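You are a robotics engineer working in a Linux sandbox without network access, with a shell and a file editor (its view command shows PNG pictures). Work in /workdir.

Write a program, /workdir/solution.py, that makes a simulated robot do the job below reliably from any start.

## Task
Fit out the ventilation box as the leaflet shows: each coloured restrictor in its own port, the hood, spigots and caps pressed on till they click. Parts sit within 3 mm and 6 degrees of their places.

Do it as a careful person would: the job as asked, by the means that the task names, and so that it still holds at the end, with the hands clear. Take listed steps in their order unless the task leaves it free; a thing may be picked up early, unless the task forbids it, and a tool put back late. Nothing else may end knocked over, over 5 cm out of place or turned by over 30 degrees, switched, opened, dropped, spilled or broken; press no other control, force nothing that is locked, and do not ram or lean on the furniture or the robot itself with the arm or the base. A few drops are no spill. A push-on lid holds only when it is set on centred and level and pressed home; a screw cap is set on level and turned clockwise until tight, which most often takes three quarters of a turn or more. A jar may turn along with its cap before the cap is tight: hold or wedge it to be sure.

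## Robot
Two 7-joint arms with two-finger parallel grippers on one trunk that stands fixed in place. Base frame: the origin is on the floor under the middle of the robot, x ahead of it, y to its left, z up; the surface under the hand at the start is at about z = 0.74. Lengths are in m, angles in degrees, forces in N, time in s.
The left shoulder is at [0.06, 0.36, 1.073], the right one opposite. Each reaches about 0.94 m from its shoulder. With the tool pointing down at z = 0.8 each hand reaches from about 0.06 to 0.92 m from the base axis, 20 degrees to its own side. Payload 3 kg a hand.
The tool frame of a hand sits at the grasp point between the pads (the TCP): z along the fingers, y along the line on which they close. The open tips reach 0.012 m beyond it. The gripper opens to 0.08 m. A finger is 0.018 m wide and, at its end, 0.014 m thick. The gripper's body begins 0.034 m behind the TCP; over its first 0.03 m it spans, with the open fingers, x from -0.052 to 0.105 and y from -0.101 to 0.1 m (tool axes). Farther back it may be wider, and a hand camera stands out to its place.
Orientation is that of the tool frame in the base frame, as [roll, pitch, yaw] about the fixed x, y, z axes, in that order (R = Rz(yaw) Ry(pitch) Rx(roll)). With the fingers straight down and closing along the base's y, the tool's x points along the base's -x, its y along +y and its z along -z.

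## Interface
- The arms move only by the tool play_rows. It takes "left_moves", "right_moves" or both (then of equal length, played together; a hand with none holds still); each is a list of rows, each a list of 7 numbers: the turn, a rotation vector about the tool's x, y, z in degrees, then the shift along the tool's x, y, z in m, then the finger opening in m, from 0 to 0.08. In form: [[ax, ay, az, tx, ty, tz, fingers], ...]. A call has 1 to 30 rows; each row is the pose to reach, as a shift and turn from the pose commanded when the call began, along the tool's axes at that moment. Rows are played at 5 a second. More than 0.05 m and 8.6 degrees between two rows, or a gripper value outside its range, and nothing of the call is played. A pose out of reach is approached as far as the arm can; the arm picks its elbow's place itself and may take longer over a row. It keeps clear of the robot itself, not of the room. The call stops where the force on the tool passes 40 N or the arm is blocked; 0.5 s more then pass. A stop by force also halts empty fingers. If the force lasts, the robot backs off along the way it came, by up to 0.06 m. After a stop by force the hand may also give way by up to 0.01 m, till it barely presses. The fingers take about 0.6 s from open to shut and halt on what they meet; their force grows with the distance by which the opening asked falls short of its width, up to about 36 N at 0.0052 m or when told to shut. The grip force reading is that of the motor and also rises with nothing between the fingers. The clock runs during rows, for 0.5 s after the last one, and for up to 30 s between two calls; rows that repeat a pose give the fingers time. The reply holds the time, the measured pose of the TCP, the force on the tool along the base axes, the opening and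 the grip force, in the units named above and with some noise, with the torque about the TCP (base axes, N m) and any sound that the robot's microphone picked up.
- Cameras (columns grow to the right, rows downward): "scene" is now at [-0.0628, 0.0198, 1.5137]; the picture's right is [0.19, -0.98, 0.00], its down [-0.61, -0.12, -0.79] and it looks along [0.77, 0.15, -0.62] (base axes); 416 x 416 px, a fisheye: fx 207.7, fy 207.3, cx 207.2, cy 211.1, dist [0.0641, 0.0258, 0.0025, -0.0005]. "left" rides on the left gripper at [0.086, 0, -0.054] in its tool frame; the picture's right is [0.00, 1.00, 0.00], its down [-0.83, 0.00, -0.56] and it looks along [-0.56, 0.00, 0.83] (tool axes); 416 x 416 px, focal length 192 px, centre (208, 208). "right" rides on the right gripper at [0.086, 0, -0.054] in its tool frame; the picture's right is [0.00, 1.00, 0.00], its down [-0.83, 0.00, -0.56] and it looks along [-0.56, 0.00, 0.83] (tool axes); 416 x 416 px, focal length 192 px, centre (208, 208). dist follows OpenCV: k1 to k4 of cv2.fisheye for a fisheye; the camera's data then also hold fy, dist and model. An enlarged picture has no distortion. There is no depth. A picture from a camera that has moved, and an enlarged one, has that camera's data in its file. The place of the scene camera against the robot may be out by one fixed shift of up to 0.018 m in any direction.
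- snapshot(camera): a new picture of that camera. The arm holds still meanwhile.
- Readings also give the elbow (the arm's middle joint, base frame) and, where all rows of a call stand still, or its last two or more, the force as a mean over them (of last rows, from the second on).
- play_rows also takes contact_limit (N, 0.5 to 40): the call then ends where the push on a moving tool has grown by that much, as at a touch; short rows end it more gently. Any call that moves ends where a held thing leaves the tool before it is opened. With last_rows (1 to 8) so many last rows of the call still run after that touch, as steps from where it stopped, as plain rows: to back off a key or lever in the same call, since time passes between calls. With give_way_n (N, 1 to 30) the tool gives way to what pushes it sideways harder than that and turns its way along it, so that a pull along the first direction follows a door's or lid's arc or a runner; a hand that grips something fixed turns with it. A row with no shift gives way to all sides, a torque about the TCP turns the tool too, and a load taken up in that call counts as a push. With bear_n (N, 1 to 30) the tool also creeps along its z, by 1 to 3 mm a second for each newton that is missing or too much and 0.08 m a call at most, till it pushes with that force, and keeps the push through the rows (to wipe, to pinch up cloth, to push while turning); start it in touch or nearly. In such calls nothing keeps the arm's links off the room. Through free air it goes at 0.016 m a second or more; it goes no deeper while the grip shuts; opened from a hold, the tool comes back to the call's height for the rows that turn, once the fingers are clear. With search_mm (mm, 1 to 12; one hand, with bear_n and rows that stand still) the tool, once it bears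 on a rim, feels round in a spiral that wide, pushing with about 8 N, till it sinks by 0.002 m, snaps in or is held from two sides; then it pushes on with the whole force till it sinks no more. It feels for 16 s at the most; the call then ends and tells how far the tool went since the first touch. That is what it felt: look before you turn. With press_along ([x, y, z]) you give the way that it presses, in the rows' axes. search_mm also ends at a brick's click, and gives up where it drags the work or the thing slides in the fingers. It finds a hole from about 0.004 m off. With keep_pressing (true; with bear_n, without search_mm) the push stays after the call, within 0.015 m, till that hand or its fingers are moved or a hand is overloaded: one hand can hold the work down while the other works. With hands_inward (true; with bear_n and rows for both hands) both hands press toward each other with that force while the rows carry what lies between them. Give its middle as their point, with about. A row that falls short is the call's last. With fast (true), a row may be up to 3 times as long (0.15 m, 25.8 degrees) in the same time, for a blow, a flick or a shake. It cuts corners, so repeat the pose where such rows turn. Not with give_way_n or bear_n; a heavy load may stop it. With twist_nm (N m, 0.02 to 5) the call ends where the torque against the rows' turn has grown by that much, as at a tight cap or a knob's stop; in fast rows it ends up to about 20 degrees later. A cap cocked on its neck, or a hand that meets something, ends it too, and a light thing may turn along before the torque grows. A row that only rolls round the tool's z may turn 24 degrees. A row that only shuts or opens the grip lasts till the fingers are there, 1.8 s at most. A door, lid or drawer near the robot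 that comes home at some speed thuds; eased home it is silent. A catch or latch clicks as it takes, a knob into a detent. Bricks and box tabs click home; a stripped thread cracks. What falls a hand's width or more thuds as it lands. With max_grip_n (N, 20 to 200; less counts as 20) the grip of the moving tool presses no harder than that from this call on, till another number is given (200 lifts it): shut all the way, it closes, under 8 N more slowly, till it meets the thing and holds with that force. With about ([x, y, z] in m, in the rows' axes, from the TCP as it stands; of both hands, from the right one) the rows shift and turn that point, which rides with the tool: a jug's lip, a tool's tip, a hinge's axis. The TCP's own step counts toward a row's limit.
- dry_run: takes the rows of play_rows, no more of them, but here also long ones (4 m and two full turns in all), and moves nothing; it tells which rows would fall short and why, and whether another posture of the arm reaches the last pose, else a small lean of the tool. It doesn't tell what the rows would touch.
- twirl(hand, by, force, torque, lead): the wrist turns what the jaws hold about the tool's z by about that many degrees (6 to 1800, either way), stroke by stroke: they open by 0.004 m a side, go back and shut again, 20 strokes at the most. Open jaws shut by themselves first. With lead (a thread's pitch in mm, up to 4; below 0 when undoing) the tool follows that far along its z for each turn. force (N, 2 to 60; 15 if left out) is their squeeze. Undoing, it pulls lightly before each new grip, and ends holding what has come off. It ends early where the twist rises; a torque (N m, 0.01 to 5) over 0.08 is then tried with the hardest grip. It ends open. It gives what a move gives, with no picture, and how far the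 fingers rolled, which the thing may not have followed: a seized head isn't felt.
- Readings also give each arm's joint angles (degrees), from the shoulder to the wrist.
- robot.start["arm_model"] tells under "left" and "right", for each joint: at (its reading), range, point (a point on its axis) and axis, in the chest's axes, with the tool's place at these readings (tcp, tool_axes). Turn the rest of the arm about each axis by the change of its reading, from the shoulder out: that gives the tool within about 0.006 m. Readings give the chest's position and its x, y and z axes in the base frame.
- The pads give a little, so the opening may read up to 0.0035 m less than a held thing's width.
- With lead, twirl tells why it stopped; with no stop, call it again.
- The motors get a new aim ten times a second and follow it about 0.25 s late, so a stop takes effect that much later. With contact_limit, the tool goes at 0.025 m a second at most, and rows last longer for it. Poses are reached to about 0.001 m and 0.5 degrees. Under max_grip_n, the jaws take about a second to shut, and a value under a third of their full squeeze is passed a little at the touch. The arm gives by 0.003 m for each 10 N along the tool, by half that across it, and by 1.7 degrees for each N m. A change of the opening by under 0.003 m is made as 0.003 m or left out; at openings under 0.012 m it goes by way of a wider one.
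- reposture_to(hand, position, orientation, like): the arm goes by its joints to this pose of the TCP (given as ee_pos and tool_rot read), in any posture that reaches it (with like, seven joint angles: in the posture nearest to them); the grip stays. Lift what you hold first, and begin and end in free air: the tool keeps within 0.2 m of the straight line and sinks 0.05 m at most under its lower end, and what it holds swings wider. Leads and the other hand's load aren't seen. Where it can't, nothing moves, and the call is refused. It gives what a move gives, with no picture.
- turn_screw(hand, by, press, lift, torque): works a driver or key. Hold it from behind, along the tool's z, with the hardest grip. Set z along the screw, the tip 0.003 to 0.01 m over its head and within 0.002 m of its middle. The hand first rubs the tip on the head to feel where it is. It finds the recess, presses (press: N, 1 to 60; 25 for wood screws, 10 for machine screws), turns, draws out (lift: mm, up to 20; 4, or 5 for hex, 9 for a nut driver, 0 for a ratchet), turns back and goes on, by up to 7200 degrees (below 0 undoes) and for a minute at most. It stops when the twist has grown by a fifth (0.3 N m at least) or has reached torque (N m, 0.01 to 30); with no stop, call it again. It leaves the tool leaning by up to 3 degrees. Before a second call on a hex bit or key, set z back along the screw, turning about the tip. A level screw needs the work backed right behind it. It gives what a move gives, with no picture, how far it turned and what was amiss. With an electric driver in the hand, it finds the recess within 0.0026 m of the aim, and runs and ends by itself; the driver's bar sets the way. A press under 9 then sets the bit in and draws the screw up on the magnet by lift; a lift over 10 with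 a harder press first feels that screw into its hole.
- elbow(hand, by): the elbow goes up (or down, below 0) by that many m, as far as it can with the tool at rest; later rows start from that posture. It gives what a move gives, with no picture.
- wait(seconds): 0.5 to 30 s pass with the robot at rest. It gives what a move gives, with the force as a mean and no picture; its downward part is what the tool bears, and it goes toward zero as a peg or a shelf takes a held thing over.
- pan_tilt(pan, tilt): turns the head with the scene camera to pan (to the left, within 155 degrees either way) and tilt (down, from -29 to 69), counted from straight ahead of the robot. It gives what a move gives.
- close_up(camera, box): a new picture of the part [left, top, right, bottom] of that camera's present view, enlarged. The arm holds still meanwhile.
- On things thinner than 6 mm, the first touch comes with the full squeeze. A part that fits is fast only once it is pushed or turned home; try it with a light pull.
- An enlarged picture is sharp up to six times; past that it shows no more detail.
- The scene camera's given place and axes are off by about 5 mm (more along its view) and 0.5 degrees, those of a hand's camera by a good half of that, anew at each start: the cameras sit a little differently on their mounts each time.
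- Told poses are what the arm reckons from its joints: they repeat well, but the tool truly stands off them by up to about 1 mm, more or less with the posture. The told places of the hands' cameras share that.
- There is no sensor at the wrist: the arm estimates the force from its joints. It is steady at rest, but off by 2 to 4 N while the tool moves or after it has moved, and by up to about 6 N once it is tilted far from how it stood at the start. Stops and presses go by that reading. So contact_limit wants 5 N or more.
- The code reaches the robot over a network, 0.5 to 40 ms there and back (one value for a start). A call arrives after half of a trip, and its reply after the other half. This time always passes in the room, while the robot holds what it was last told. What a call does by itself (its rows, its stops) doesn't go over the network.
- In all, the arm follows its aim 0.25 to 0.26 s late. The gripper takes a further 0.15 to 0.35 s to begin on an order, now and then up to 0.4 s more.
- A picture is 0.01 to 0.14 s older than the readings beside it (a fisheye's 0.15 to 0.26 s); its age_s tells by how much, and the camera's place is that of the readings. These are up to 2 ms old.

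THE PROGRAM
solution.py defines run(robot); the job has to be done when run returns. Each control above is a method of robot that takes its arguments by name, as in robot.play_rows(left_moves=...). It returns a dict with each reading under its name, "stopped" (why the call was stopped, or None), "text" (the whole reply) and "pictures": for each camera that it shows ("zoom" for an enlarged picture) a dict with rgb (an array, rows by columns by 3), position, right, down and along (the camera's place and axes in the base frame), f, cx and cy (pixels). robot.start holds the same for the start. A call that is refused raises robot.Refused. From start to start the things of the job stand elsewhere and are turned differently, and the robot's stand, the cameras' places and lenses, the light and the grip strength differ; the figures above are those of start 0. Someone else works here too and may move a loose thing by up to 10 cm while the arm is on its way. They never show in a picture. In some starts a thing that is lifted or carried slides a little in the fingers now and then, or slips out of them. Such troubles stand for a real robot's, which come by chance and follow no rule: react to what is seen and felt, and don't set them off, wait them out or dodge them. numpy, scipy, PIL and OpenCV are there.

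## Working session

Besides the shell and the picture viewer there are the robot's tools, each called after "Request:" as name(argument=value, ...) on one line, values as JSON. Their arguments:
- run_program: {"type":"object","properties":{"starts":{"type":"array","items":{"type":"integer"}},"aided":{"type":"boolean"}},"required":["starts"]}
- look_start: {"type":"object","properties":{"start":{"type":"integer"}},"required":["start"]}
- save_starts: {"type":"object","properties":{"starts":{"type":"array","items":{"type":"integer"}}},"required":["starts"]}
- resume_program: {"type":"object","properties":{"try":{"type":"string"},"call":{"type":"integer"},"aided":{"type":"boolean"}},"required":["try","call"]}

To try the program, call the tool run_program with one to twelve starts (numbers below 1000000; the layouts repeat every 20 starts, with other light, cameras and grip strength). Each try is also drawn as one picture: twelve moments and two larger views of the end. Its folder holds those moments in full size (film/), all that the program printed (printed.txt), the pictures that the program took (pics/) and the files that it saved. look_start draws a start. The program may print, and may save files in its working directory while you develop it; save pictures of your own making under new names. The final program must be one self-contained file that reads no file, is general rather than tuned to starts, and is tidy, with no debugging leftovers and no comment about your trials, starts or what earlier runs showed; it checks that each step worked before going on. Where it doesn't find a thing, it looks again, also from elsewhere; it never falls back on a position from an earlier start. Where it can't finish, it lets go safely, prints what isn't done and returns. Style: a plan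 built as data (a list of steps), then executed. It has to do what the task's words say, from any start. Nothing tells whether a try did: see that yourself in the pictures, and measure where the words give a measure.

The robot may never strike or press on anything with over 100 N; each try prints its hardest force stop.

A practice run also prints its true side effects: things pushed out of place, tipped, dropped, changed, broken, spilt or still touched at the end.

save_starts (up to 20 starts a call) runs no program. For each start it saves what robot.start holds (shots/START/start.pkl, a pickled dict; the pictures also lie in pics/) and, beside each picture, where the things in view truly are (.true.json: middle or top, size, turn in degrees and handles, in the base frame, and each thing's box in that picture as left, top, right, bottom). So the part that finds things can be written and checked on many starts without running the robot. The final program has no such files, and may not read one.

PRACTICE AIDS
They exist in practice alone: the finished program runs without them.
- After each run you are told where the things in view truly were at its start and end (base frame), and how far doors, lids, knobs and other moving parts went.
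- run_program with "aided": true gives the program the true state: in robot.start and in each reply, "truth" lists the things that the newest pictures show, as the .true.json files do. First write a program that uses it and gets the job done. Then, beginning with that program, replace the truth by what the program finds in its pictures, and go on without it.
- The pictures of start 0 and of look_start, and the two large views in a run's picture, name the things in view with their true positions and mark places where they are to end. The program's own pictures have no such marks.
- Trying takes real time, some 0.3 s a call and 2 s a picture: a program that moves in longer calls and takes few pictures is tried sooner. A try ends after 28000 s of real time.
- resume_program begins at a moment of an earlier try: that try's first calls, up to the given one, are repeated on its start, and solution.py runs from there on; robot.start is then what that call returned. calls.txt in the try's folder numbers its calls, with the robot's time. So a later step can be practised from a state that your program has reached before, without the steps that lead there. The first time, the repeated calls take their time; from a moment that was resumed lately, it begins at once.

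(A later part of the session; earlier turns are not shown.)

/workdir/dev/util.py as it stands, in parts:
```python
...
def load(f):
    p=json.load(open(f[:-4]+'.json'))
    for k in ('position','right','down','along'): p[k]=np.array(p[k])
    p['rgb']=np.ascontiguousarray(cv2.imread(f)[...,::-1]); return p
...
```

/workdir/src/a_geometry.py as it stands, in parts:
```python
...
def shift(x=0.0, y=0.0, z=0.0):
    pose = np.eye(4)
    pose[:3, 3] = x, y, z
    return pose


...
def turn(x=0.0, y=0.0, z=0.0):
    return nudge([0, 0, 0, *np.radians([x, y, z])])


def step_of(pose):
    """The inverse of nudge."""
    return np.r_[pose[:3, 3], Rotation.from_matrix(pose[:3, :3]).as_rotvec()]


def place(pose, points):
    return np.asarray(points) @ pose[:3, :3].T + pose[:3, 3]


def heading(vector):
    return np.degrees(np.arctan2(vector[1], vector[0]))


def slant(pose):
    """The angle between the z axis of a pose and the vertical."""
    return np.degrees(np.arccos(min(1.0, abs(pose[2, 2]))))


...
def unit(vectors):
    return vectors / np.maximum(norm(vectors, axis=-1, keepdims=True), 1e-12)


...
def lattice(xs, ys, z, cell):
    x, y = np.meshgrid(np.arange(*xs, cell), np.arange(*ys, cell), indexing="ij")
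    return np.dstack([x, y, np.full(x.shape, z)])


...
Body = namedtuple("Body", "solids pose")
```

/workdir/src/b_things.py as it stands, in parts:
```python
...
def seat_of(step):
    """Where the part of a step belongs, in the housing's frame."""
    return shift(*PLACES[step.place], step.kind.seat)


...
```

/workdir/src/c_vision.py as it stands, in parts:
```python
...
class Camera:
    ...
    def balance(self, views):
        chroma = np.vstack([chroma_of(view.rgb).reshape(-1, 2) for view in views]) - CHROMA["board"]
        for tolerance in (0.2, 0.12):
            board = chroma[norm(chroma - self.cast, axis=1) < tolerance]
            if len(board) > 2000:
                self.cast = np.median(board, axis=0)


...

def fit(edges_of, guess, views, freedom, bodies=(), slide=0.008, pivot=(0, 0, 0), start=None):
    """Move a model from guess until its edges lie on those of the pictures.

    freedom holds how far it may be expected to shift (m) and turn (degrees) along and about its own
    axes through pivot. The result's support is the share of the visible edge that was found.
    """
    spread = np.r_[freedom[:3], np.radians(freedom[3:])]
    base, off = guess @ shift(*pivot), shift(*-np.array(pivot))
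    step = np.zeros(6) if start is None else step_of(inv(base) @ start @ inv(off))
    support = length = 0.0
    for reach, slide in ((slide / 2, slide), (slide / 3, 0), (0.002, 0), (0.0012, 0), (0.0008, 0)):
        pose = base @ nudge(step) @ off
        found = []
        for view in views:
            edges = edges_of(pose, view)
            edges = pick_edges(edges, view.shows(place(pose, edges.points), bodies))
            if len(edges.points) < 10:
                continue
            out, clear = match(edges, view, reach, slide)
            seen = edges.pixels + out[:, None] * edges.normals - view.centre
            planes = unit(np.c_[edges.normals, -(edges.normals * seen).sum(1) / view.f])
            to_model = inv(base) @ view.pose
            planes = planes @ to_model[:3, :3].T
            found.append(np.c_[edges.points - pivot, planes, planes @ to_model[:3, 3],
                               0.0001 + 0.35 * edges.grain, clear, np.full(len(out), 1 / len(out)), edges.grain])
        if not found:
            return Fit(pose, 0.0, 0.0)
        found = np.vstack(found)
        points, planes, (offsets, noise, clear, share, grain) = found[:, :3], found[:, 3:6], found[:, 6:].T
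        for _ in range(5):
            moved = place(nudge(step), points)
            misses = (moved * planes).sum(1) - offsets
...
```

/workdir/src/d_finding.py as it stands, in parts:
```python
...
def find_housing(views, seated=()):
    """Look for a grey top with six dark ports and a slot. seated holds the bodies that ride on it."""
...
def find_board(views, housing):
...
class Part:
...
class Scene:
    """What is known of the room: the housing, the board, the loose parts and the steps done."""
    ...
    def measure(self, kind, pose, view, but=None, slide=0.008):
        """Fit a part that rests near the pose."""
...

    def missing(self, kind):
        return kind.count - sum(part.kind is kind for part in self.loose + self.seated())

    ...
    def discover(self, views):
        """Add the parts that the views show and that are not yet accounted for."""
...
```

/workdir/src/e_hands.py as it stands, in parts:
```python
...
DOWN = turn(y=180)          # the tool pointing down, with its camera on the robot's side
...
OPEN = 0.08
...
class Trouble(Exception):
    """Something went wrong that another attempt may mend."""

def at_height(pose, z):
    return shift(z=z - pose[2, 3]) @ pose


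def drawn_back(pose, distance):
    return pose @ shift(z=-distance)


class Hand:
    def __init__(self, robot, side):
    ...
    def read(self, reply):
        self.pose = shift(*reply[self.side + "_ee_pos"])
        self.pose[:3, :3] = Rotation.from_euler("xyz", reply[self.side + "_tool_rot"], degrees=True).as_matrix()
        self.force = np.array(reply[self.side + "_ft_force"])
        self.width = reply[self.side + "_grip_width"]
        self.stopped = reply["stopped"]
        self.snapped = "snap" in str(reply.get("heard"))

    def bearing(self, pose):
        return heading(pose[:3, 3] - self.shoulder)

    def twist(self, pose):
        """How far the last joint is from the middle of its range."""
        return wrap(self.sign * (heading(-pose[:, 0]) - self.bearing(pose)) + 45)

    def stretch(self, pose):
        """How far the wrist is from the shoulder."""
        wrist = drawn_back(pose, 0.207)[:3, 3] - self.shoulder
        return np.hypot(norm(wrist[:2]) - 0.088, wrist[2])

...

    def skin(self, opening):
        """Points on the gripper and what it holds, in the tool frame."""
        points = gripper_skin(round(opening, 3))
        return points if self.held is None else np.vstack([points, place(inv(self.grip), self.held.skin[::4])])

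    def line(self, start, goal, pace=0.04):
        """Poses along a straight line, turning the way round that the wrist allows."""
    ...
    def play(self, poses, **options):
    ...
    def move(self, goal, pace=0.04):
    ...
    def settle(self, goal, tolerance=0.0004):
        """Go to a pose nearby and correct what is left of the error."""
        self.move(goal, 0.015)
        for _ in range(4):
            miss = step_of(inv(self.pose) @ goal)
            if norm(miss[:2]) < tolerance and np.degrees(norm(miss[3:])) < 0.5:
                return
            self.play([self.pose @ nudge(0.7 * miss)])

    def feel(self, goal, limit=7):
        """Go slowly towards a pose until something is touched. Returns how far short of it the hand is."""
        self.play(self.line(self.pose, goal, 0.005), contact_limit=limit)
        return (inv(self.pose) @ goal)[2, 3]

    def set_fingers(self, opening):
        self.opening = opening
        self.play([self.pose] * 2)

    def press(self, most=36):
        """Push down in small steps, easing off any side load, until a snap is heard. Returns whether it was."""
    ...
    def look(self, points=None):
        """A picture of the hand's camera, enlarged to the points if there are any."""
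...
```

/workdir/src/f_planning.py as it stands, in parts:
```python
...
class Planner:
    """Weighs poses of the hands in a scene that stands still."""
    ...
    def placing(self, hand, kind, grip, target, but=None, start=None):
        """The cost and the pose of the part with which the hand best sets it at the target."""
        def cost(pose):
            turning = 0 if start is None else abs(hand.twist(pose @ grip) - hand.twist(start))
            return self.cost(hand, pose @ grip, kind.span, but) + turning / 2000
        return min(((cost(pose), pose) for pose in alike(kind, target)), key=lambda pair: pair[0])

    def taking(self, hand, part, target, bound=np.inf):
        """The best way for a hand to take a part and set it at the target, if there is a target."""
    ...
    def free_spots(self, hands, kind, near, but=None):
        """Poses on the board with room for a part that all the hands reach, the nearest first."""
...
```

```bash
cd /workdir; python - <<'E'
p='src/c_vision.py'; s=open(p).read()
s=s.replace("slide=0.008, pivot=(0, 0, 0), start=None):","slide=0.008, about=np.eye(4), start=None):")
s=s.replace('''    freedom holds how far it may be expected to shift (m) and turn (degrees) along and about its own
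    axes through pivot. The result's support is the share of the visible edge that was found.''','''    freedom holds how far it may be expected to shift (m) and turn (degrees) along and about the axes
    of about, a frame in the model. The result's support is the share of the visible edge that was found.''')
s=s.replace("base, off = guess @ shift(*pivot), shift(*-np.array(pivot))","base, off = guess @ about, inv(about)")
s=s.replace("np.c_[edges.points - pivot,","np.c_[place(off, edges.points),")
open(p,'w').write(s)

p='src/e_hands.py'; s=open(p).read()
s=s.replace('''            miss = step_of(inv(self.pose) @ goal)
            if norm(miss[:2]) < tolerance and''','''            miss = step_of(inv(self.pose) @ goal)
            if norm((goal - self.pose)[:2, 3]) < tolerance and''')
s=s.replace('''        self.play(self.line(self.pose, goal, 0.005), contact_limit=limit)
        return (inv(self.pose) @ goal)[2, 3]''','''        self.play(self.line(self.pose, goal, 0.005), contact_limit=limit)
        return (self.pose - goal)[2, 3]''')
s=s.replace('"""Go slowly towards a pose until something is touched. Returns how far short of it the hand is."""','"""Go slowly down to a pose until something is touched. Returns how far above it the hand is."""')
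s=s.replace('''def drawn_back(pose, distance):
    return pose @ shift(z=-distance)


''','').replace("drawn_back(pose, 0.207)[:3, 3]","place(pose, (0, 0, -0.207))")
open(p,'w').write(s)

p='src/d_finding.py'; s=open(p).read()
s=s.replace('''    def missing(self, kind):''','''    def track(self, views, place_name, held=()):
        """Measure the housing anew, most exactly at one of its places. Returns whether it was found."""
        about = shift(*PLACES[place_name])
        screens = [Body(part.kind.solids, part.pose) for part in self.seated()] + list(held)
        found = fit(housing_edges, at_height(self.housing, DECK), views, (0.005, 0.005, 0.002, 0.3, 0.3, 2), screens,
                    0.005, about)
        if found.support < 0.5 or found.length < 0.15:
            return False
        self.housing = shift(*(found.pose @ about)[:3, 3]) @ turn(z=heading(found.pose[:, 0])) @ inv(about)
        return True

    def missing(self, kind):''')
open(p,'w').write(s)
p='src/e_hands.py'; s=open(p).read()
blk='''def at_height(pose, z):
    return shift(z=z - pose[2, 3]) @ pose


'''
s=s.replace(blk,''); open(p,'w').write(s)
p='src/a_geometry.py'; s=open(p).read()
s=s.replace("def heading(",blk+"def heading("); open(p,'w').write(s)
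E
cat > src/g_job.py <<'E'


# ---------------------------------------------------------------- the job

ATTEMPTS = 8


class Job:
    def __init__(self, robot):
        self.hands = [Hand(robot, "left"), Hand(robot, "right")]
        self.scene = Scene()

    # ------------------------------------------------------------ getting about

    def go(self, hand, goal):
        for other in self.hands:
            if other is not hand:
                self.park(other)
        for corner in Planner(self.scene).way(hand, goal):
            hand.move(corner)

    def park(self, hand):
        if norm((hand.pose - hand.rest)[:3, 3]) > 0.02:
            for corner in Planner(self.scene).way(hand, hand.rest):
                hand.move(corner)

    # ------------------------------------------------------------ looking round

    def survey(self):
        """Find the housing and the board, calibrate the cameras on the housing, and find the parts."""
        scene, views = self.scene, []
        for x, spread in ((0.42, 0.0), (0.64, 0.0), (0.53, 0.08), (0.72, 0.06)):
            for hand, y in zip(self.hands, (0.33, -0.22)):
                hand.move(shift(x, y + hand.sign * spread, 1.06) @ turn(y=10) @ DOWN)
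                views.append(hand.look())
                hand.camera.balance([view for view in views if view.camera is hand.camera])
            if len(views) >= 4:
                for view in views:
                    view.tints.clear()
                scene.housing = find_housing(views)
                scene.board = None if scene.housing is None else find_board(views, scene.housing)
                if scene.board is not None:
                    break
        else:
            raise Trouble("the housing and its board were not found")
        for hand in reversed(self.hands):
            views += self.calibrate(hand)
        board = find_board(views, scene.housing)
        scene.board = scene.board if board is None else board
        scene.discover(views)
        self.search(KINDS)

    def calibrate(self, hand):
        away = (self.scene.housing[:3, 3] - hand.shoulder) * (1, 1, 0)
        spot = at_height(shift(*hand.shoulder + unit(away) * min(norm(away), 0.75)), 1.0)
        views = []
        for angle in (85, 0, -85, -40, 40):
            self.go(hand, spot @ turn(z=heading(away) + hand.sign * angle) @ DOWN)
            views.append(hand.look())
            housing = calibrate(hand.camera, views, self.scene.housing) if len(views) >= 3 else None
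            if housing is not None:
                self.scene.housing = housing
                return views
        raise Trouble(f"the {hand.side} camera could not be calibrated")

    def vantages(self, near):
        """Poses of the hands from which to look over the board, those nearest to a point first."""
        spots = place(self.scene.board, lattice((-0.2, 0.2), (-0.42, 0.43), 0, 0.28)).reshape(-1, 3)
        for spot in [near, *sorted(spots, key=lambda spot: norm(spot - near))]:
            hand = min(self.hands, key=lambda hand: norm(spot - hand.shoulder))
            away = (spot - hand.shoulder) * (1, 1, 0)
            over = hand.shoulder + unit(away) * np.clip(norm(away), 0.3, 0.75)
            yield hand, at_height(shift(*over), 1.04) @ turn(z=heading(away)) @ turn(y=10) @ DOWN

    def search(self, kinds, near=None):
        """Look from one place after another until no part of these kinds is missing."""
        for hand, pose in self.vantages(self.scene.board[:3, 3] if near is None else near):
            if not any(map(self.scene.missing, kinds)):
                return
            hand.opening = OPEN
            self.go(hand, pose)
            self.scene.discover([hand.look()])

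    def find_housing_again(self, hand):
        """Look for the housing from high up, after it was not where it had been."""
        seated = [Body(step.kind.solids, seat_of(step)) for step in self.scene.done]
        views = []
        for angle in (0, 60, -60):
            spot = at_height(shift(*hand.pose[:3, 3] + 0.03 * unit(hand.shoulder - hand.pose[:3, 3])), HIGH)
            self.go(hand, spot @ turn(z=hand.bearing(spot) + angle) @ DOWN)
            views.append(hand.look())
            housing = find_housing(views, seated)
            if housing is not None:
                self.scene.housing = housing
                return
        raise Trouble("the housing was not found")

    # ------------------------------------------------------------ taking parts

    def aim(self, step):
        """Where the part of a step is let go."""
        return self.scene.housing @ seat_of(step) @ shift(z=step.kind.drop)

    def choose(self, kind, target, hands=None):
        planner, best = Planner(self.scene), Choice(np.inf, None, None, None, None)
        for hand in hands or sorted(self.hands, key=lambda hand: -norm((hand.pose - hand.rest)[:3, 3])):
            for part in self.scene.loose:
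                if part.kind is kind:
                    choice = planner.taking(hand, part, target, best.cost - 0.05)
                    best = best if choice.grip is None else choice
        return best

    def take(self, choice, target):
        """Look at the chosen part from close by, then grip it and lift it."""
        hand, part, kind = choice.hand, choice.part, choice.part.kind
        hand.opening = kind.span
        for _ in range(3):
            self.go(hand, shift(z=0.10) @ part.pose @ choice.grip)
            found = self.scene.measure(kind, part.pose, hand.look(place(part.pose, kind.hull.corners)), part)
            if found.support < 0.55 or found.length < 0.06:
                self.scene.loose.remove(part)
                self.scene.discover([hand.look()])
                raise Trouble(f"the {kind.name} is not where it was")
            part.pose = found.pose
            choice = Planner(self.scene).taking(hand, part, target)
            if choice.grip is None:
                raise Trouble(f"the {kind.name} cannot be taken as planned")
            if norm((part.pose @ choice.grip - hand.pose)[:2, 3]) < 0.015:
                break

        def above(height):
            return part.pose @ shift(z=height) @ choice.grip

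        clear = kind.size[2] - kind.grip + 0.020
        self.go(hand, above(clear))
        hand.settle(above(clear), 0.0008)
        if hand.feel(above(0)) > 0.003:
            hand.move(above(0.05))
            raise Trouble(f"the fingers met something on their way to the {kind.name}")
        hand.set_fingers(0.0)
        if abs(hand.width - kind.width) > 0.002:
            hand.set_fingers(kind.span)
            hand.move(above(0.05))
            raise Trouble(f"the fingers did not close on the {kind.name}")
        hand.held, hand.grip = kind, inv(part.pose) @ hand.pose
        self.scene.loose.remove(part)
        hand.move(above(0.03), 0.015)

    def put_down(self, hand, hands, near):
        """Stand the held part on a free spot of the board that the hands reach."""
        kind, planner = hand.held, Planner(self.scene)
        for spot in itertools.islice(planner.free_spots(hands, kind, near), 60):
            options = [planner.placing(hand, kind, hand.grip, spot @ turn(z=yaw), start=hand.pose)
                       for yaw in ((0, 90) if kind.keyed else (0,))]
            cost, goal = min(options, key=lambda option: option[0])
            if cost < 1.5:
                break
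        else:
            raise Trouble(f"there is no room to put the {kind.name} down")
        self.go(hand, shift(z=0.05) @ goal @ hand.grip)
        self.measure_grip(hand, hand.look(place(hand.pose @ inv(hand.grip), kind.hull.corners)))
        hand.move(shift(z=0.012) @ goal @ hand.grip)
        hand.feel(shift(z=-0.004) @ goal @ hand.grip, 5)
        self.let_go(hand)
        self.scene.loose.append(Part(kind, goal))

    def let_go(self, hand):
        kind, hand.held = hand.held, None
        hand.set_fingers(kind.span)
        hand.move(shift(z=0.035) @ hand.pose, 0.015)

    def fetch(self, step):
        """Get a part for the step into a hand that can set it in; by way of the board if need be."""
        target = self.aim(step)
        self.search([step.kind], self.lost)
        choice = self.choose(step.kind, target)
        if choice.grip is None:
            first = self.choose(step.kind, None)
            if first.grip is None:
                raise Trouble(f"no {step.kind.name} can be taken")
            second = min(self.hands, key=lambda hand: norm(target[:3, 3] - hand.shoulder))
            self.take(first, None)
            self.put_down(first.hand, [first.hand, second], target[:3, 3])
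            choice = self.choose(step.kind, target)
            if choice.grip is None:
                raise Trouble(f"the {step.kind.name} cannot be brought to its place")
        self.take(choice, target)
        return choice.hand

    # ------------------------------------------------------------ setting parts in

    def measure_grip(self, hand, view):
        """Measure how the held part sits in the fingers."""
        kind, edges_of = hand.held, partial(part_edges, hand.held)
        expected = hand.pose @ inv(hand.grip)
        best = fit(edges_of, expected, [view], (0.002, 0.002, 0.0015, 1, 1.5, 2), slide=0.004, about=hand.grip)
        if best.support < 0.75:
            slid = max((fit(edges_of, expected, [view], (0.008, 0.002, 0.008, 2, 20, 8), about=hand.grip,
                            start=hand.pose @ turn(y=angle) @ inv(hand.grip)) for angle in range(-36, 37, 12)),
                       key=lambda found: found.support)
            best = slid if slid.support > best.support + 0.1 else best
        if best.support < 0.4:
            raise Trouble(f"the {kind.name} could not be measured in the fingers")
        hand.grip = inv(best.pose) @ hand.pose

    def plan_placing(self, hand, step):
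        cost, goal = Planner(self.scene).placing(hand, step.kind, hand.grip, self.aim(step), start=hand.pose)
        if cost == np.inf:
            raise Trouble(f"the {step.kind.name} cannot be set in as it is held")
        return inv(self.aim(step)) @ goal

    def line_up(self, hand, step):
        """Hold the part over its place and measure both. Returns the TCP's pose for letting it go."""
        kind, scene = step.kind, self.scene
        hover = shift(z=kind.mouth + 0.018 - kind.seat - kind.drop)
        for _ in range(3):
            spin = self.plan_placing(hand, step)
            self.go(hand, at_height(self.aim(step) @ spin @ hand.grip, TRANSIT))
            view = hand.look()
            self.measure_grip(hand, view)
            if scene.track([view], step.place, [hand.load()]):
                break
            self.find_housing_again(hand)
        spin = self.plan_placing(hand, step)
        for _ in range(3):
            self.go(hand, hover @ self.aim(step) @ spin @ hand.grip)
            self.measure_grip(hand, hand.look(place(hand.load().pose, kind.hull.corners)))
            if not scene.track([hand.look()], step.place, [hand.load()]):
                raise Trouble("the housing could not be measured")
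            goal = self.aim(step) @ spin @ hand.grip
            miss = step_of(inv(hover @ goal) @ hand.pose)
            if norm(miss[:3]) < 0.005 and np.degrees(norm(miss[3:])) < 5:
                break
        return goal

    def set_in(self, hand, step):
        """Lower the held part into its place, and press it home if it snaps."""
        kind = step.kind
        for _ in range(3):
            goal = self.line_up(hand, step)
            mouth = kind.mouth - kind.seat - kind.drop
            hand.settle(shift(z=mouth + 0.003) @ goal)
            hand.feel(shift(z=-0.003 * kind.snaps) @ goal)
            if (hand.pose - goal)[2, 3] < min(0.005, mouth - 0.001):
                if not kind.snaps or kind is CAP or hand.press():
                    self.let_go(hand)
                    return
            hand.move(shift(z=mouth + 0.018) @ goal, 0.015)
        raise Trouble(f"the {kind.name} does not go into its place")

    def push(self, hand, step, opening, height):
        """Bring the fingertips down on a part that sits in its place, at this height over its underside."""
        seat = self.scene.housing @ seat_of(step)
        planner = Planner(self.scene)
        poses = [seat @ turn(z=angle) @ shift(z=height + 0.002) @ turn(y=lean) @ DOWN @ shift(z=-0.012)
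                 for angle in range(0, 360, 10) for lean in (0, -14, 14)]
        pose = min(poses, key=lambda pose: planner.cost(hand, pose, opening) + slant(pose) / 12
                   + abs(hand.twist(pose) - hand.twist(hand.pose)) / 500)
        hand.set_fingers(opening)
        self.go(hand, shift(z=0.012) @ pose)
        hand.settle(shift(z=0.008) @ pose, 0.001)
        hand.feel(shift(z=-0.005) @ pose)

    def inspect(self, hand, step):
        """Look at the part in its place. Returns its fit and whether it sits well."""
        kind, seat = step.kind, self.scene.housing @ seat_of(step)
        view = hand.look(place(seat, kind.hull.corners))
        found = fit(partial(part_edges, kind), seat, [view], (0.002, 0.002, 0.002, 2, 2, 4), self.scene.screens(), 0.003)
        miss = step_of(inv(seat) @ found.pose)
        return found, found.support > 0.5 and norm(miss[:3]) < 0.0025 and np.degrees(norm(miss[3:])) < 5

    def carry_out(self, step):
        self.lost = None
        for _ in range(ATTEMPTS):
            try:
                hand = next((hand for hand in self.hands if hand.held), None)
                if hand:
                    self.put_down(hand, [hand], hand.pose[:3, 3])
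                hand = self.fetch(step)
                self.set_in(hand, step)
                if step.kind is CAP:
                    self.push(hand, step, 0.0, CAP.size[2])
                    snapped = hand.press()
                    hand.move(shift(z=0.035) @ hand.pose, 0.015)
                    if not snapped:
                        print("cap did not snap")
                found, good = self.inspect(hand, step)
                self.scene.done.append(step)
                return True
            except Trouble as trouble:
                print(f"{step.kind.name} for {step.place}: {trouble}")
        return False


def run(robot):
    job = Job(robot)
    job.survey()
    for step in STEPS:
        if not job.carry_out(step):
            break
    for hand in job.hands:
        job.park(hand)
E
python - <<'E'
p='/workdir/src/e_hands.py'; s=open(p).read()
s=s.replace('''    def skin(self, opening):''','''    def load(self):
        return Body(self.held.solids, self.pose @ inv(self.grip))

    def skin(self, opening):''')
open(p,'w').write(s)
E
cat > src/z_debug.py <<'E'


# ---- debug tail
import json, time as _time, traceback, pickle
_LOG = open("log.txt", "w"); _V = []; _S = {"clock": 0, "truth": [], "n": 0}
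np.set_printoptions(precision=1, suppress=True, linewidth=200)
def _log(*a): print("%6.1f" % _S["clock"], *a, file=_LOG, flush=True)
def _d(a, b):
    s = step_of(inv(a) @ b); return np.r_[s[:3] * 1000, np.degrees(s[3:])]
def _wrap(cls, name):
    def deco(f):
        old = getattr(cls, name); setattr(cls, name, lambda *a, **k: f(old, *a, **k))
    return deco
_print = print
def print(*a, **k):
    _print(*a, **k)
    if "file" not in k: _log("PRINT", *a)
class _Robot:
    def __init__(s, r): s.r = r; s.start = r.start; s.Refused = r.Refused
    def __getattr__(s, n):
        def call(**k):
            _S["n"] += 1
            r = getattr(s.r, n)(**k); _S["clock"] = r.get("clock", _S["clock"])
            if r.get("truth"): _S["truth"] = r["truth"]
            if r.get("heard") or r.get("stopped"): _log("   #%d" % _S["n"], "heard", r.get("heard"), "stopped", str(r.get("stopped"))[:90])
            for h in ("left", "right"):
                if h + "_joint angles" in r: _S[h] = r[h + "_joint angles"]
            return r
        return call
_fit = fit
def fit(*a, **k):
    f = _fit(*a, **k); _S["fit"] = f; return f
@_wrap(Hand, "look")
def _(old, h, points=None):
    v = old(h, points); j = _S["job"]; sc = j.scene
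    _V.append(dict(n=_S["n"], hand=h.side, pose=h.pose, width=h.width, error=h.camera.error, cast=h.camera.cast, held=h.held and KINDS.index(h.held), grip=h.grip,
                   housing=sc.housing, board=sc.board, loose=[(KINDS.index(p.kind), p.pose) for p in sc.loose], done=len(sc.done), truth=_S["truth"], by=traceback.extract_stack()[-3].name))
    pickle.dump(_V, open("views.pkl", "wb")); return v
def _near(kind, pose):
    c = place(pose, (0, 0, kind.size[2] / 2)); t = [np.array(t["centre"]) for t in _S["truth"] if kind.name.split()[0] in t["name"] and ("hood" in t["name"]) == (kind is HOOD)]
    return (c - min(t, key=lambda p: norm(p - c))) * 1000 if t else ""
@_wrap(Scene, "measure")
def _(old, sc, kind, pose, view, but=None, slide=0.008):
    f = old(sc, kind, pose, view, but, slide)
    if but is not None: _log("  #%d measure %.2f/%.2f" % (_S["n"], f.support, f.length), (f.pose - pose)[:3, 3] * 1000, "slant %.0f" % slant(f.pose), "vs truth", _near(kind, f.pose))
    return f
@_wrap(Scene, "discover")
def _(old, sc, views):
    n = len(sc.loose); old(sc, views); _log("  #%d discover" % _S["n"], [p.kind.name[:3] for p in sc.loose[n:]], "missing", [k.name[:3] for k in KINDS if sc.missing(k)])
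@_wrap(Scene, "track")
def _(old, sc, views, name, held=()):
    a = sc.housing @ shift(*PLACES[name]); ok = old(sc, views, name, held); f = _S["fit"]
    _log("  #%d track %.2f/%.2f" % (_S["n"], f.support, f.length), _d(a, f.pose @ shift(*PLACES[name])), "z %.1f" % ((sc.housing[2, 3] - DECK) * 1000)); return ok
@_wrap(Job, "measure_grip")
def _(old, j, h, view):
    a = h.grip
    try: old(j, h, view)
    finally:
        f = _fit(partial(part_edges, h.held), h.load().pose, [view], (1e-5,) * 3 + (1e-3,) * 3, slide=0.001)
        _log("  #%d grip %.2f/%.2f" % (_S["n"], f.support, f.length), _d(inv(h.grip) @ a, np.eye(4)) * -1, "w %.4f" % h.width, "vs truth", _near(h.held, h.load().pose))
@_wrap(Job, "take")
def _(old, j, c, target):
    _log(" #%d take" % _S["n"], c.hand.side, "cost %.1f lean %.0f" % (c.cost, slant(c.grip)), np.round(c.part.pose[:3, 3] * 1000), "relay" if target is None else ""); old(j, c, target)
    _log("  w %.4f twist %.0f" % (c.hand.width, c.hand.twist(c.hand.pose)), "q", np.round(_S[c.hand.side]).astype(int))
@_wrap(Job, "inspect")
def _(old, j, h, step):
    f, good = old(j, h, step); _log("  #%d inspect %.2f/%.2f" % (_S["n"], f.support, f.length), _d(j.scene.housing @ seat_of(step), f.pose), good, "vs truth", _near(step.kind, f.pose)); return f, good
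@_wrap(Job, "line_up")
def _(old, j, h, step):
    _S["goal"] = old(j, h, step); return _S["goal"]
@_wrap(Job, "calibrate")
def _(old, j, h):
    v = old(j, h); _log("cal", h.side, len(v), _d(np.eye(4), h.camera.error), j.scene.housing[:2, 3] * 1000); return v
@_wrap(Job, "carry_out")
def _(old, j, step):
    _log("STEP #%d" % _S["n"], step.kind.name, step.place); return old(j, step)
@_wrap(Hand, "feel")
def _(old, h, goal, limit=7):
    a = (h.pose - goal)[:2, 3] * 1000; r = old(h, goal, limit); _log("  #%d feel from" % _S["n"], a, "to", (h.pose - goal)[:3, 3] * 1000, "F", h.force); return r
@_wrap(Hand, "press")
def _(old, h, *a, **k):
    p = h.pose; play = h.play; t = []
    def rec(*a, **k): play(*a, **k); t.append("%s%s" % (h.force.round(), ((h.pose - p)[2, 3] * 1000).round(1)))
    h.play = rec
    try: r = old(h, *a, **k)
    finally: del h.play
    _log("  #%d press" % _S["n"], r, " ".join(t).replace(". ", " ").replace(".]", "]")); return r
@_wrap(Job, "__init__")
def _(old, j, robot): _S["job"] = j; old(j, robot)
_run = run
def run(robot):
    t = _time.process_time()
    try: _run(_Robot(robot))
    except Exception: _log(traceback.format_exc()); _print("CRASH", traceback.format_exc()[-300:])
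    _log("END cpu %.0f" % (_time.process_time() - t), "done", len(_S["job"].scene.done))
E
cat > build.sh <<'E'
#!/bin/bash
cd /workdir; if [ "$1" = final ]; then cat src/[a-y]_*.py > solution.py; else cat src/[a-z]_*.py > solution.py; fi; python -c "import solution" && wc -l solution.py
E
chmod +x build.sh; ./build.sh; python -m pyflakes solution.py 2>&1 | head
```

```text
1326 solution.py
python3.13: No module named pyflakes
```

Request:
run_program(starts=[73], aided=true)

```text
start 73: the program ran to its end; ended at 687 s after 563 calls; force stops 0; side effects: ab blank1 is still touched; picture: runs/019_start73/film.png
truly, at the start (base frame, m): air distribution housing middle [0.603, 0.078, 0.793], turned -90.0 degrees; pleated filter middle [0.599, 0.328, 0.785], turned -90.0 degrees; green flow restrictor middle [0.465, 0.405, 0.76], turned -80.0 degrees; yellow flow restrictor middle [0.418, -0.019, 0.76], turned -4.0 degrees; red flow restrictor middle [0.423, 0.049, 0.76], turned -93.0 degrees; yellow flow restrictor middle [0.417, 0.126, 0.76], turned -139.0 degrees; blue duct seal middle [0.546, -0.242, 0.754], turned -90.0 degrees; blue duct seal middle [0.508, -0.37, 0.754], turned -77.0 degrees; blue duct seal middle [0.662, -0.194, 0.754], turned -90.0 degrees; blue duct seal middle [0.647, -0.346, 0.754], turned 21.0 degrees; orange filter hood middle [0.596, 0.501, 0.759], turned 137.0 degrees; black duct spigot middle [0.456, -0.156, 0.774], turned -90.0 degrees; black duct spigot middle [0.456, -0.241, 0.774], turned -90.0 degrees; black duct spigot middle [0.413, -0.321, 0.774], turned -3.0 degrees; black duct spigot middle [0.546, -0.157, 0.774], turned -90.0 degrees; white blanking cap middle [0.415, 0.32, 0.757], turned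 143.0 degrees
truly, at the end (base frame, m): air distribution housing middle [0.602, 0.078, 0.793], turned -90.0 degrees; green flow restrictor middle [0.648, 0.113, 0.84], turned -87.0 degrees; blue duct seal middle [0.647, 0.113, 0.848], turned -5.0 degrees; blue duct seal middle [0.559, 0.113, 0.848], turned -32.0 degrees; blue duct seal middle [0.646, -0.057, 0.881], turned -85.0 degrees; blue duct seal middle [0.559, 0.029, 0.848], turned 50.0 degrees; orange filter hood middle [0.603, 0.185, 0.84], turned 90.0 degrees; black duct spigot middle [0.647, 0.113, 0.854], turned -60.0 degrees; black duct spigot middle [0.646, -0.057, 0.854], turned -85.0 degrees; black duct spigot middle [0.558, 0.028, 0.854], turned 24.0 degrees; black duct spigot middle [0.559, 0.113, 0.854], turned -116.0 degrees; white blanking cap middle [0.329, 0.549, 1.051], turned 77.0 degrees
spigot for study: the spigot slipped out of the fingers
spigot for study: the housing could not be measured
cap for spare 1: the housing could not be measured
cap for spare 1: the housing could not be measured
cap for spare 1: the housing could not be measured
cap for spare 1: the housing could not be measured
cap for spare 1: the housing could not be measured
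cap for spare 1: the housing could not be measured
cap for spare 1: the housing could not be measured
cap for spare 1: the housing could not be measured
```

```bash
cd /workdir; cut -c1-210 runs/019_start73/log.txt | head -175
```

```text
  22.4 cal right 3 [-2.   0.4 -5.2  0.  -0.   0. ] [602.2  77.6]
  37.7 cal left 3 [-2.1  1.9 -0.5  0.1  0.   0.1] [603.6  77.6]
  37.7   #22 discover ['fil', 'hoo', 'gre', 'yel', 'yel', 'red', 'spi', 'spi', 'spi', 'spi', 'sea', 'sea', 'sea', 'sea', 'cap', 'cap'] missing []
  37.7 STEP #22 filter slot
  37.7  #22 take left cost 0.4 lean 0 [601. 329. 749.] 
  72.1   #25 measure 0.99/0.30 [-1.1 -0.5  0. ] slant 0 vs truth [1.3 0.1 0.1]
  75.5   #28 feel from [-0.3 -0.1] to [ 0.8  0.1 -0.5] F [ 0.4 -1.1 -0.1]
  78.0   w 0.0115 twist 48 q [ -8  20  11 129  -7  32   8]
  80.5   #33 grip 0.83/0.14 [-0.1 -0.4  0.3 -0.5  0.3  0. ] w 0.0115 vs truth [ 1.  -0.1 -0.1]
  80.5   #33 track 0.80/1.28 [-0.1 -0.1  0.1  0.1 -0.  -0. ] z 0.1
  81.5   #35 grip 0.83/0.14 [-0.3  0.1 -0.1 -0.1  0.1 -0. ] w 0.0115 vs truth [ 1.5 -0.2 -0. ]
  81.5   #36 track 0.78/0.99 [-0.2  0.   0.   0.1 -0.   0.1] z 0.1
  85.6   #38 feel from [-0.2  0. ] to [ 0.2  0.2 -0.4] F [ 1.1  0.5 -0.4]
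  87.9   #41 inspect 0.99/0.25 [ 0.   0.1  0.3 -0.4  0.2  0.1] True vs truth [ 1.6 -0.3  0.4]
  87.9 STEP #41 hood slot
  87.9  #41 take left cost 2.6 lean 0 [603. 504. 740.] 
  93.1   #45 measure 0.93/0.37 [-4.7 -0.1  5.2] slant 8 vs truth [ 3.3  3.9 -3. ]
  96.5   #49 measure 0.97/0.36 [-1.8 -4.2  2.7] slant 7 vs truth [ 0.5 -0.2 -0.3]
 100.0   #52 feel from [-0.4  2.9] to [ 0.7 -0.2 -0.4] F [ 2.6 -1.1 -0.5]
 102.4   w 0.0254 twist 76 q [-22  29   5 123  10  30  21]
 106.2   #57 grip 1.00/0.17 [-0.3 -1.4  0.4 -0.1  0.2  0.1] w 0.0254 vs truth [ 0.3 -0.8 -0.7]
 106.2   #57 track 0.86/1.05 [ 0.1  0.1 -0.1  0.1 -0.1  0. ] z -0.0
 107.3   #59 grip 0.95/0.16 [-1.7  0.2 -0.3  0.   0.1 -0. ] w 0.0254 vs truth [ 2.  -0.5 -0.7]
 107.3   #60 track 0.78/0.54 [-0.2 -0.1 -0.   0.1 -0.  -0. ] z -0.1
 110.5    #62 heard None stopped stopped in row 5 (left hand): the force on the tool changed by as much as was asked; the c
 110.5   #62 feel from [-0.  0.] to [ 0.9 -0.3  4.2] F [ 3.  -1.  -0.7]
 112.8    #64 heard snap stopped None
 113.7   #65 press True [ 2 -0  9]-0.2 [ 2  0 16]-1.4 [ 6 -2 -3]-1.4
 116.5   #68 inspect 0.83/0.32 [ 0.  -0.7  0.1 -0.1  0.   0. ] True vs truth [ 0.5 -0.1 -0.4]
 116.5 STEP #68 green restrictor lounge
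 116.5  #68 take left cost 0.5 lean 0 [466. 404. 749.] 
 120.8   #72 measure 0.90/0.22 [-0.4  0.4  0.5] slant 0 vs truth [ 0.5 -0.2  0.6]
 125.0   #75 feel from [-0.1  0.1] to [ 0.3  0.3 -0.1] F [ 1.6  0.5 -1.8]
 127.3   w 0.0108 twist 29 q [-14  13   6 154  -6  14 -11]
 131.1   #80 grip 0.81/0.15 [-0.  -0.2  0.1 -0.   0.2  0.5] w 0.0108 vs truth [ 0.2 -0.4  0.7]
 131.1   #80 track 0.71/1.59 [ 0.2 -0.   0.5  0.1 -0.   0.1] z 0.4
 132.2   #82 grip 0.85/0.08 [ 0.2 -0.3  0.1 -0.2  0.4  2.7] w 0.0108 vs truth [ 0.4 -0.3  0.3]
 132.2   #83 track 0.68/0.62 [-0.1 -0.3 -1.1  0.2 -0.1  0.1] z -0.6
 137.7   #89 feel from [-0.7 -0.2] to [ 0.5  0.6 -0.4] F [-0.1  0.6 -1.7]
 140.2   #92 inspect 0.83/0.12 [-0.4  1.1  0.9 -0.1  0.   4.2] True vs truth [ 0.6 -0.1  0.3]
 140.2 STEP #92 yellow restrictor bed 1
 140.2  #92 take left cost 0.5 lean 0 [418. 125. 749.] 
 144.8   #96 measure 0.86/0.15 [-1.3  0.   1. ] slant 0 vs truth [ 0.3 -0.5  0.9]
 149.6   #100 feel from [-0.4 -0.1] to [ 0.1 -0.4 -0.1] F [ 0.9 -2.4  0.6]
 151.9   w 0.0108 twist 61 q [  8  16  21 150 -18  17  29]
 157.0   #105 grip 0.78/0.11 [-0.2  0.4  0.4  0.3 -0.2 -1.1] w 0.0108 vs truth [1.3 0.2 1. ]
 157.0   #105 track 0.84/0.85 [ 0.1 -0.7  0.3 -0.1 -0.  -0.1] z -0.3
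 158.2   #107 grip 0.76/0.05 [ 0.5  0.2 -0.  -0.  -0.1 -1.4] w 0.0108 vs truth [1.7 0.4 1. ]
 158.2   #108 track 0.65/0.30 [-0.5  0.2  0.3  0.1 -0.1  0. ] z -0.1
 162.5   #113 feel from [-0.2  0.2] to [0.  0.3 0. ] F [ 0.6 -0.2 -0.7]
 165.0   #116 inspect 0.56/0.07 [-0.4  0.9  2.6  0.1  0.4  4.2] False vs truth [2.2 1.2 2.5]
 165.0 STEP #116 yellow restrictor bed 2
 165.0  #116 take left cost 0.6 lean 0 [416. -18. 749.] 
 171.1   #120 measure 0.89/0.15 [ 2.8 -1.7  0.6] slant 0 vs truth [ 0.4 -0.3  0.6]
 175.6   #124 feel from [0.8 0.2] to [-0.3 -0.2 -0. ] F [-0.2  0.9  0.6]
 177.9   w 0.0108 twist 67 q [ 23  26  22 131 -21  26  36]
 182.2   #129 grip 0.77/0.11 [-0.3 -0.3 -0.1  0.1  0.3  0.3] w 0.0108 vs truth [0.4 0.4 0.4]
 182.2   #129 track 0.58/1.25 [ 0.2 -0.   0.1  0.  -0.   0. ] z 0.1
 183.3   #131 grip 0.77/0.05 [ 0.1  0.4  0.4 -0.2 -0.2  0.2] w 0.0108 vs truth [ 0.9 -0.2 -0.3]
 183.3   #132 track 0.66/0.33 [ 0.1  0.3 -0.3 -0.  -0.1  0. ] z -0.2
 188.2   #138 feel from [-0.6  0.5] to [ 0.7 -0.2 -0. ] F [ 0.5  0.  -0.1]
 190.8   #141 inspect 0.57/0.09 [ 0.3  0.5  1.2 -0.4 -1.  -3.2] True vs truth [ 1.4 -0.1  1. ]
 190.8 STEP #141 red restrictor study
 190.8  #141 take left cost 0.5 lean 0 [422.  48. 749.] 
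 196.2   #145 measure 0.92/0.09 [2.  1.2 0.6] slant 0 vs truth [ 1.  -0.1  0.8]
 200.0   #148 feel from [0.5 0.1] to [-0.8 -0.3  0.3] F [-0.3 -0.3 -1.2]
 202.5   w 0.0115 twist 64 q [ 16  21  22 140 -21  22  34]
 206.1   #153 grip 0.96/0.09 [ 0.2 -0.7  0.5 -0.2  0.1  0.1] w 0.0108 vs truth [0.2 0.2 0.4]
 206.1   #153 track 0.76/1.02 [ 0.   0.5  0.3  0.  -0.  -0. ] z 0.1
 207.3   #155 grip 0.97/0.03 [ 0.2 -0.6  0.1 -0.1  0.1 -0.1] w 0.0108 vs truth [ 0.2 -0.5  0.3]
 207.3   #156 track 0.72/0.69 [ 0.2  0.1 -0.2  0.   0.   0.1] z -0.1
 213.2   #162 feel from [-0.8  0.5] to [ 0.1  0.3 -0.2] F [ 0.6  1.  -0.5]
 215.5   #165 inspect 0.57/0.04 [-1.  -1.9  3.1 -0.4 -0.6  0.1] False vs truth [-2.   0.9  2.9]
 215.5 STEP #165 spigot lounge
 215.5  #165 take left cost 0.1 lean 0 [ 455. -157.  749.] 
 221.7   #169 measure 0.89/0.20 [2.2 0.2 0.5] slant 0 vs truth [ 1.  -0.4  0.5]
 227.2   #173 feel from [ 0.3 -0.1] to [-0.  -0.  -0.2] F [ 1.1 -0.8 -0.6]
 230.2   w 0.0480 twist 7 q [ 23  43  32 102 -32  44 -19]
 233.8   #178 grip 0.89/0.17 [-0.2 -0.5  0.8 -0.   0.2 -0. ] w 0.0480 vs truth [ 0.6  0.4 -0.3]
 233.8   #178 track 0.72/1.06 [-0.3 -0.4  0.2 -0.   0.  -0.1] z 0.0
 235.1   #180 grip 0.90/0.17 [ 0.  -0.1 -0.2 -0.1 -0.2 -0.3] w 0.0480 vs truth [0.7 0.5 0.2]
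 235.1   #181 track 0.59/0.79 [ 0.2 -0.  -0.1  0.  -0.   0. ] z -0.1
 240.5    #187 heard None stopped stopped in row 3 (left hand): the force on the tool changed by as much as was asked; the c
 240.5   #187 feel from [-0.4  0.2] to [ 0.2 -0.3  4.4] F [-0.2  1.6 -1. ]
 242.8    #189 heard snap stopped None
 243.7   #190 press True [-1  3  8]-0.2 [-3  4 17]-1.2 [-0  2 -0]-1.2
 246.3   #193 inspect 0.88/0.21 [-0.4  0.   0.6 -0.1  0.3  1.5] True vs truth [ 0.4 -0.2  0.5]
 246.3 STEP #193 spigot bed 1
 246.3  #193 take right cost 0.0 lean 0 [ 454. -241.  749.] 
 255.0   #198 measure 0.97/0.20 [ 0.2 -0.2  0.2] slant 0 vs truth [-1.3 -0.5  0.2]
 259.8   #202 feel from [ 0.4 -0.1] to [-0.6 -0.   0.5] F [-1.1  0.9  1. ]
 262.6   w 0.0463 twist 17 q [ -9  11  23 153 -14  18 -18]
 266.1   #207 grip 0.86/0.16 [-0.3  0.8  0.4  0.1 -0.2  0.2] w 0.0463 vs truth [-0.9 -1.  -0.4]
 266.1   #207 track 0.75/0.70 [ 0.4 -1.  -0.   0.  -0.   0.1] z -0.1
 267.5   #209 grip 0.96/0.15 [-0.3 -0.1 -0.3  0.2  0.4  0.4] w 0.0463 vs truth [-1.1 -0.8 -0.5]
 267.5   #210 track 0.66/0.36 [-0.6 -0.1 -0.3  0.  -0.   0.2] z -0.4
 270.9    #213 heard None stopped stopped in row 3 (right hand): the force on the tool changed by as much as was asked; the 
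 270.9   #213 feel from [-0.2 -0.2] to [ 0.  -0.2  4.6] F [-1.2  0.8  1.5]
 274.4    #216 heard snap stopped None
 275.3   #217 press True [-2 -1 11]-0.3 [-3 -1 20]-0.5 [-2 -2 26]-1.6 [-2 -1  5]-1.5
 277.6   #220 inspect 0.84/0.21 [ 0.6 -0.3  0.3 -0.2 -0.5 -0.3] True vs truth [-0.9 -0.5 -0.1]
 277.6 STEP #220 spigot bed 2
 277.6  #220 take right cost 0.0 lean 0 [ 412. -321.  749.] 
 282.2   #224 measure 0.99/0.20 [ 0.3 -0.3  0.2] slant 0 vs truth [-0.5 -0.2  0.3]
 286.2   #227 feel from [ 0.1 -0.2] to [ 0.8 -0.6  0.1] F [-0.5  1.3  2.5]
 289.0   w 0.0478 twist 18 q [-20   4  25 164  -7  13 -22]
 294.0   #232 grip 0.81/0.19 [-0.   0.1  0.7  0.1  0.1 -0. ] w 0.0478 vs truth [-0.6  0.1 -0.9]
 294.0   #232 track 0.90/1.20 [-0.3  0.2  0.3  0.1  0.  -0.2] z -0.1
 295.2   #234 grip 0.78/0.19 [-0.3  0.3 -0.2  0.3  0.   0.2] w 0.0478 vs truth [-0.3 -0.3 -0.1]
 295.2   #235 track 0.90/0.97 [-0.1  0.2  0.2  0.1  0.   0. ] z 0.1
 297.8    #237 heard None stopped stopped in row 3 (right hand): the force on the tool changed by as much as was asked; the 
 297.8   #237 feel from [0.1 0.3] to [0.  0.7 4.2] F [-0.1  0.3  2.1]
 300.1    #239 heard snap stopped None
 301.1   #240 press True [-1  1 11]-0.2 [-3 -0 19]-1.4 [-2  2  1]-1.4
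 304.3   #243 inspect 0.84/0.21 [ 0.3 -0.3 -0.1 -0.1 -0.3 -2.3] True vs truth [-0.5 -0.   0. ]
 304.3 STEP #243 spigot study
 304.3  #243 take right cost 0.2 lean 0 [ 545. -157.  749.] 
 308.1   #247 measure 0.84/0.20 [ 0.9 -0.3  0.4] slant 0 vs truth [-0.5 -0.2  0.3]
 311.9   #250 feel from [ 0.3 -0.2] to [ 0.9 -0.6  0.4] F [ 0.5 -0.2  2. ]
 314.9    #252 heard None stopped stopped in row 2 (right hand): the held thing left the tool; the commanded pose is now the
 314.9 PRINT spigot for study: the spigot slipped out of the fingers
 323.3   #256 discover ['spi'] missing []
 323.3  #256 take right cost 0.2 lean 0 [ 548. -155.  749.] 
 332.7   #260 measure 0.85/0.20 [-2.2 -1.4  0.1] slant 0 vs truth [-0.7 -0.4  0.3]
 336.5   #263 feel from [ 0.3 -0.6] to [-0.1  0.2 -0.5] F [-0.7  1.6  1.5]
 339.5   w 0.0468 twist -4 q [-10  26  31 131 -27  30 -30]
 343.0   #268 grip 0.81/0.18 [-1.8  1.5  1.5 -0.6 -0.2 -0.1] w 0.0468 vs truth [-1.7 -0.8 -1.8]
 343.0   #268 track 0.79/0.58 [ 0.6  0.2 -0.2  0.  -0.   0. ] z -0.1
 344.2   #270 grip 0.71/0.17 [-0.2 -0.4  0.2  0.1 -0.4 -0.1] w 0.0468 vs truth [-0.9 -0.1 -2.1]
 344.2   #271 track 0.95/0.13 [-0.5 -0.1 -0.1  0.   0.  -0.1] z -0.1
 344.2 PRINT spigot for study: the housing could not be measured
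 351.1   #275 grip 0.85/0.18 [ 2.1 -1.5 -1.   0.2  0.4 -0.7] w 0.0466 vs truth [-0.3 -0.7 -0.4]
 353.6    #277 heard None stopped stopped in row 3 (right hand): the force on the tool changed by as much as was asked; the 
 353.6   #277 feel from [-0.1 -0.5] to [-0.7  0.3  3.5] F [0.2 0.8 2.3]
 356.0  #279 take right cost 0.2 lean 0 [445.  50. 749.] 
 357.3   #281 measure 0.94/0.20 [-0.1  0.2  0.3] slant 0 vs truth [-0.8 -0.1  0.3]
 362.7   #286 feel from [-0.1 -0.1] to [0.4 0.  0.4] F [-0.6  1.   1.8]
 365.5   w 0.0463 twist 91 q [ 23  28  23 124 -21  32  61]
 368.8   #291 grip 0.85/0.16 [-0.2  0.6  0.6  0.2  0.1 -0.2] w 0.0463 vs truth [-0.5 -0.3 -0. ]
 368.8   #291 track 0.83/0.61 [-0.9 -0.  -0.3  0.1 -0.  -0.1] z -0.4
 370.0   #293 grip 0.77/0.16 [-0.1 -0.1 -0.3 -0.   0.2 -0.4] w 0.0463 vs truth [-0.6 -0.1 -0.4]
 370.0   #294 track 0.87/0.35 [ 0.1 -0.   0.   0.1 -0.   0. ] z -0.3
 372.6    #296 heard None stopped stopped in row 4 (right hand): the force on the tool changed by as much as was asked; the 
 372.6   #296 feel from [ 0.2 -0. ] to [-0.2  0.1  4.6] F [-0.6  1.3  2.5]
 374.9    #298 heard snap stopped None
 375.8   #299 press True [-1  1 11]-0.3 [-2 -3 17]-1.5 [-0  0  1]-1.4
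 378.3   #302 inspect 0.78/0.21 [ 0.3 -0.3  0.  -0.3 -0.3  1.4] True vs truth [-0.9  0.1 -0.3]
 378.3 STEP #302 seal lounge
 378.3  #302 take right cost 0.9 lean 0 [ 545. -242.  749.] 
 384.3   #306 measure 0.95/0.29 [ 0.5  0.3 -0.4] slant 1 vs truth [-0.9  0.2 -0.1]
 387.8   #309 feel from [-0.5  0.5] to [0.3 0.6 0.4] F [1.  1.5 1. ]
 390.1   w 0.0041 twist 18 q [ -8  23  21 139 -25  21  -9]
 394.3   #314 grip 0.96/0.23 [-0.9  2.3  0.  -0.4  0.1 -0.8] w 0.0038 vs truth [-0.7 -0.3 -1. ]
 394.3   #314 track 0.87/0.93 [ 0.5 -0.1 -0.2  0.   0.   0. ] z -0.5
 395.5   #316 grip 1.00/0.12 [ 0.5  0.1 -0.7 -0.   0.1 -0.3] w 0.0038 vs truth [-0.8 -1.2 -1. ]
 395.5   #317 track 0.97/0.65 [ 0.2 -0.1 -0.   0.   0.   0. ] z -0.6
 397.6   #319 feel from [-0.1 -0.3] to [ 0.1 -0.8 -0.1] F [0.5 0.9 3.8]
 400.1   #322 inspect 0.95/0.15 [ 0.   0.5  1.3  0.1 -0.5  0.6] True vs truth [-0.5 -0.9 -0.5]
 400.1 STEP #322 seal bed 1
 400.1  #322 take right cost 0.9 lean 0 [ 661. -195.  749.] 
 406.9   #326 measure 0.94/0.28 [-0.4 -0.4 -0.4] slant 0 vs truth [-1.2 -1.2 -0. ]
 410.4   #329 feel from [-0.3  0. ] to [ 0.7 -0.4  0.2] F [-0.7  0.8  1.2]
 412.7   w 0.0038 twist -76 q [-20  40  33 114 -36  37 -97]
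 415.8   #334 grip 0.94/0.23 [ 0.6  2.2  0.3  0.  -0.5  0.1] w 0.0038 vs truth [-0.8 -0.8 -1.3]
 415.8   #334 track 0.86/0.49 [-0.5 -0.6  0.1  0.1 -0.   0.1] z -0.5
 416.8   #336 grip 1.00/0.12 [-0.1  0.  -0.4 -0.1  0.1  0.2] w 0.0038 vs truth [-0.9 -1.3 -0. ]
 416.8   #337 track 0.90/0.68 [ 0.   0.   0.3  0.1  0.  -0. ] z -0.2
 421.8   #343 feel from [-0.4  0.6] to [ 0.5 -0.5  1.2] F [-1.8  0.8  4.6]
 424.3   #346 inspect 0.01/0.15 [ 0.2  0.4  0.1 -0.   0.1  0.2] False vs truth [ -0.7  -0.6 -34.3]
 424.3 STEP #346 seal bed 2
 424.3  #346 take right cost 0.9 lean 0 [ 646. -347.  749.] 
 430.0   #350 measure 0.97/0.28 [-0.9 -0.5 -0.3] slant 0 vs truth [-1.5 -1.2 -0. ]
 433.6   #353 feel from [-0.4 -0.3] to [0.2 0.  0.8] F [-1.2  1.4  1.2]
 435.9   w 0.0048 twist -65 q [-30  33  28 123 -32  30 -88]
 440.0   #358 grip 0.91/0.24 [-0.7  1.7 -0.1  0.5 -0.4 -0.5] w 0.0048 vs truth [-0.4 -1.4 -0.9]
```

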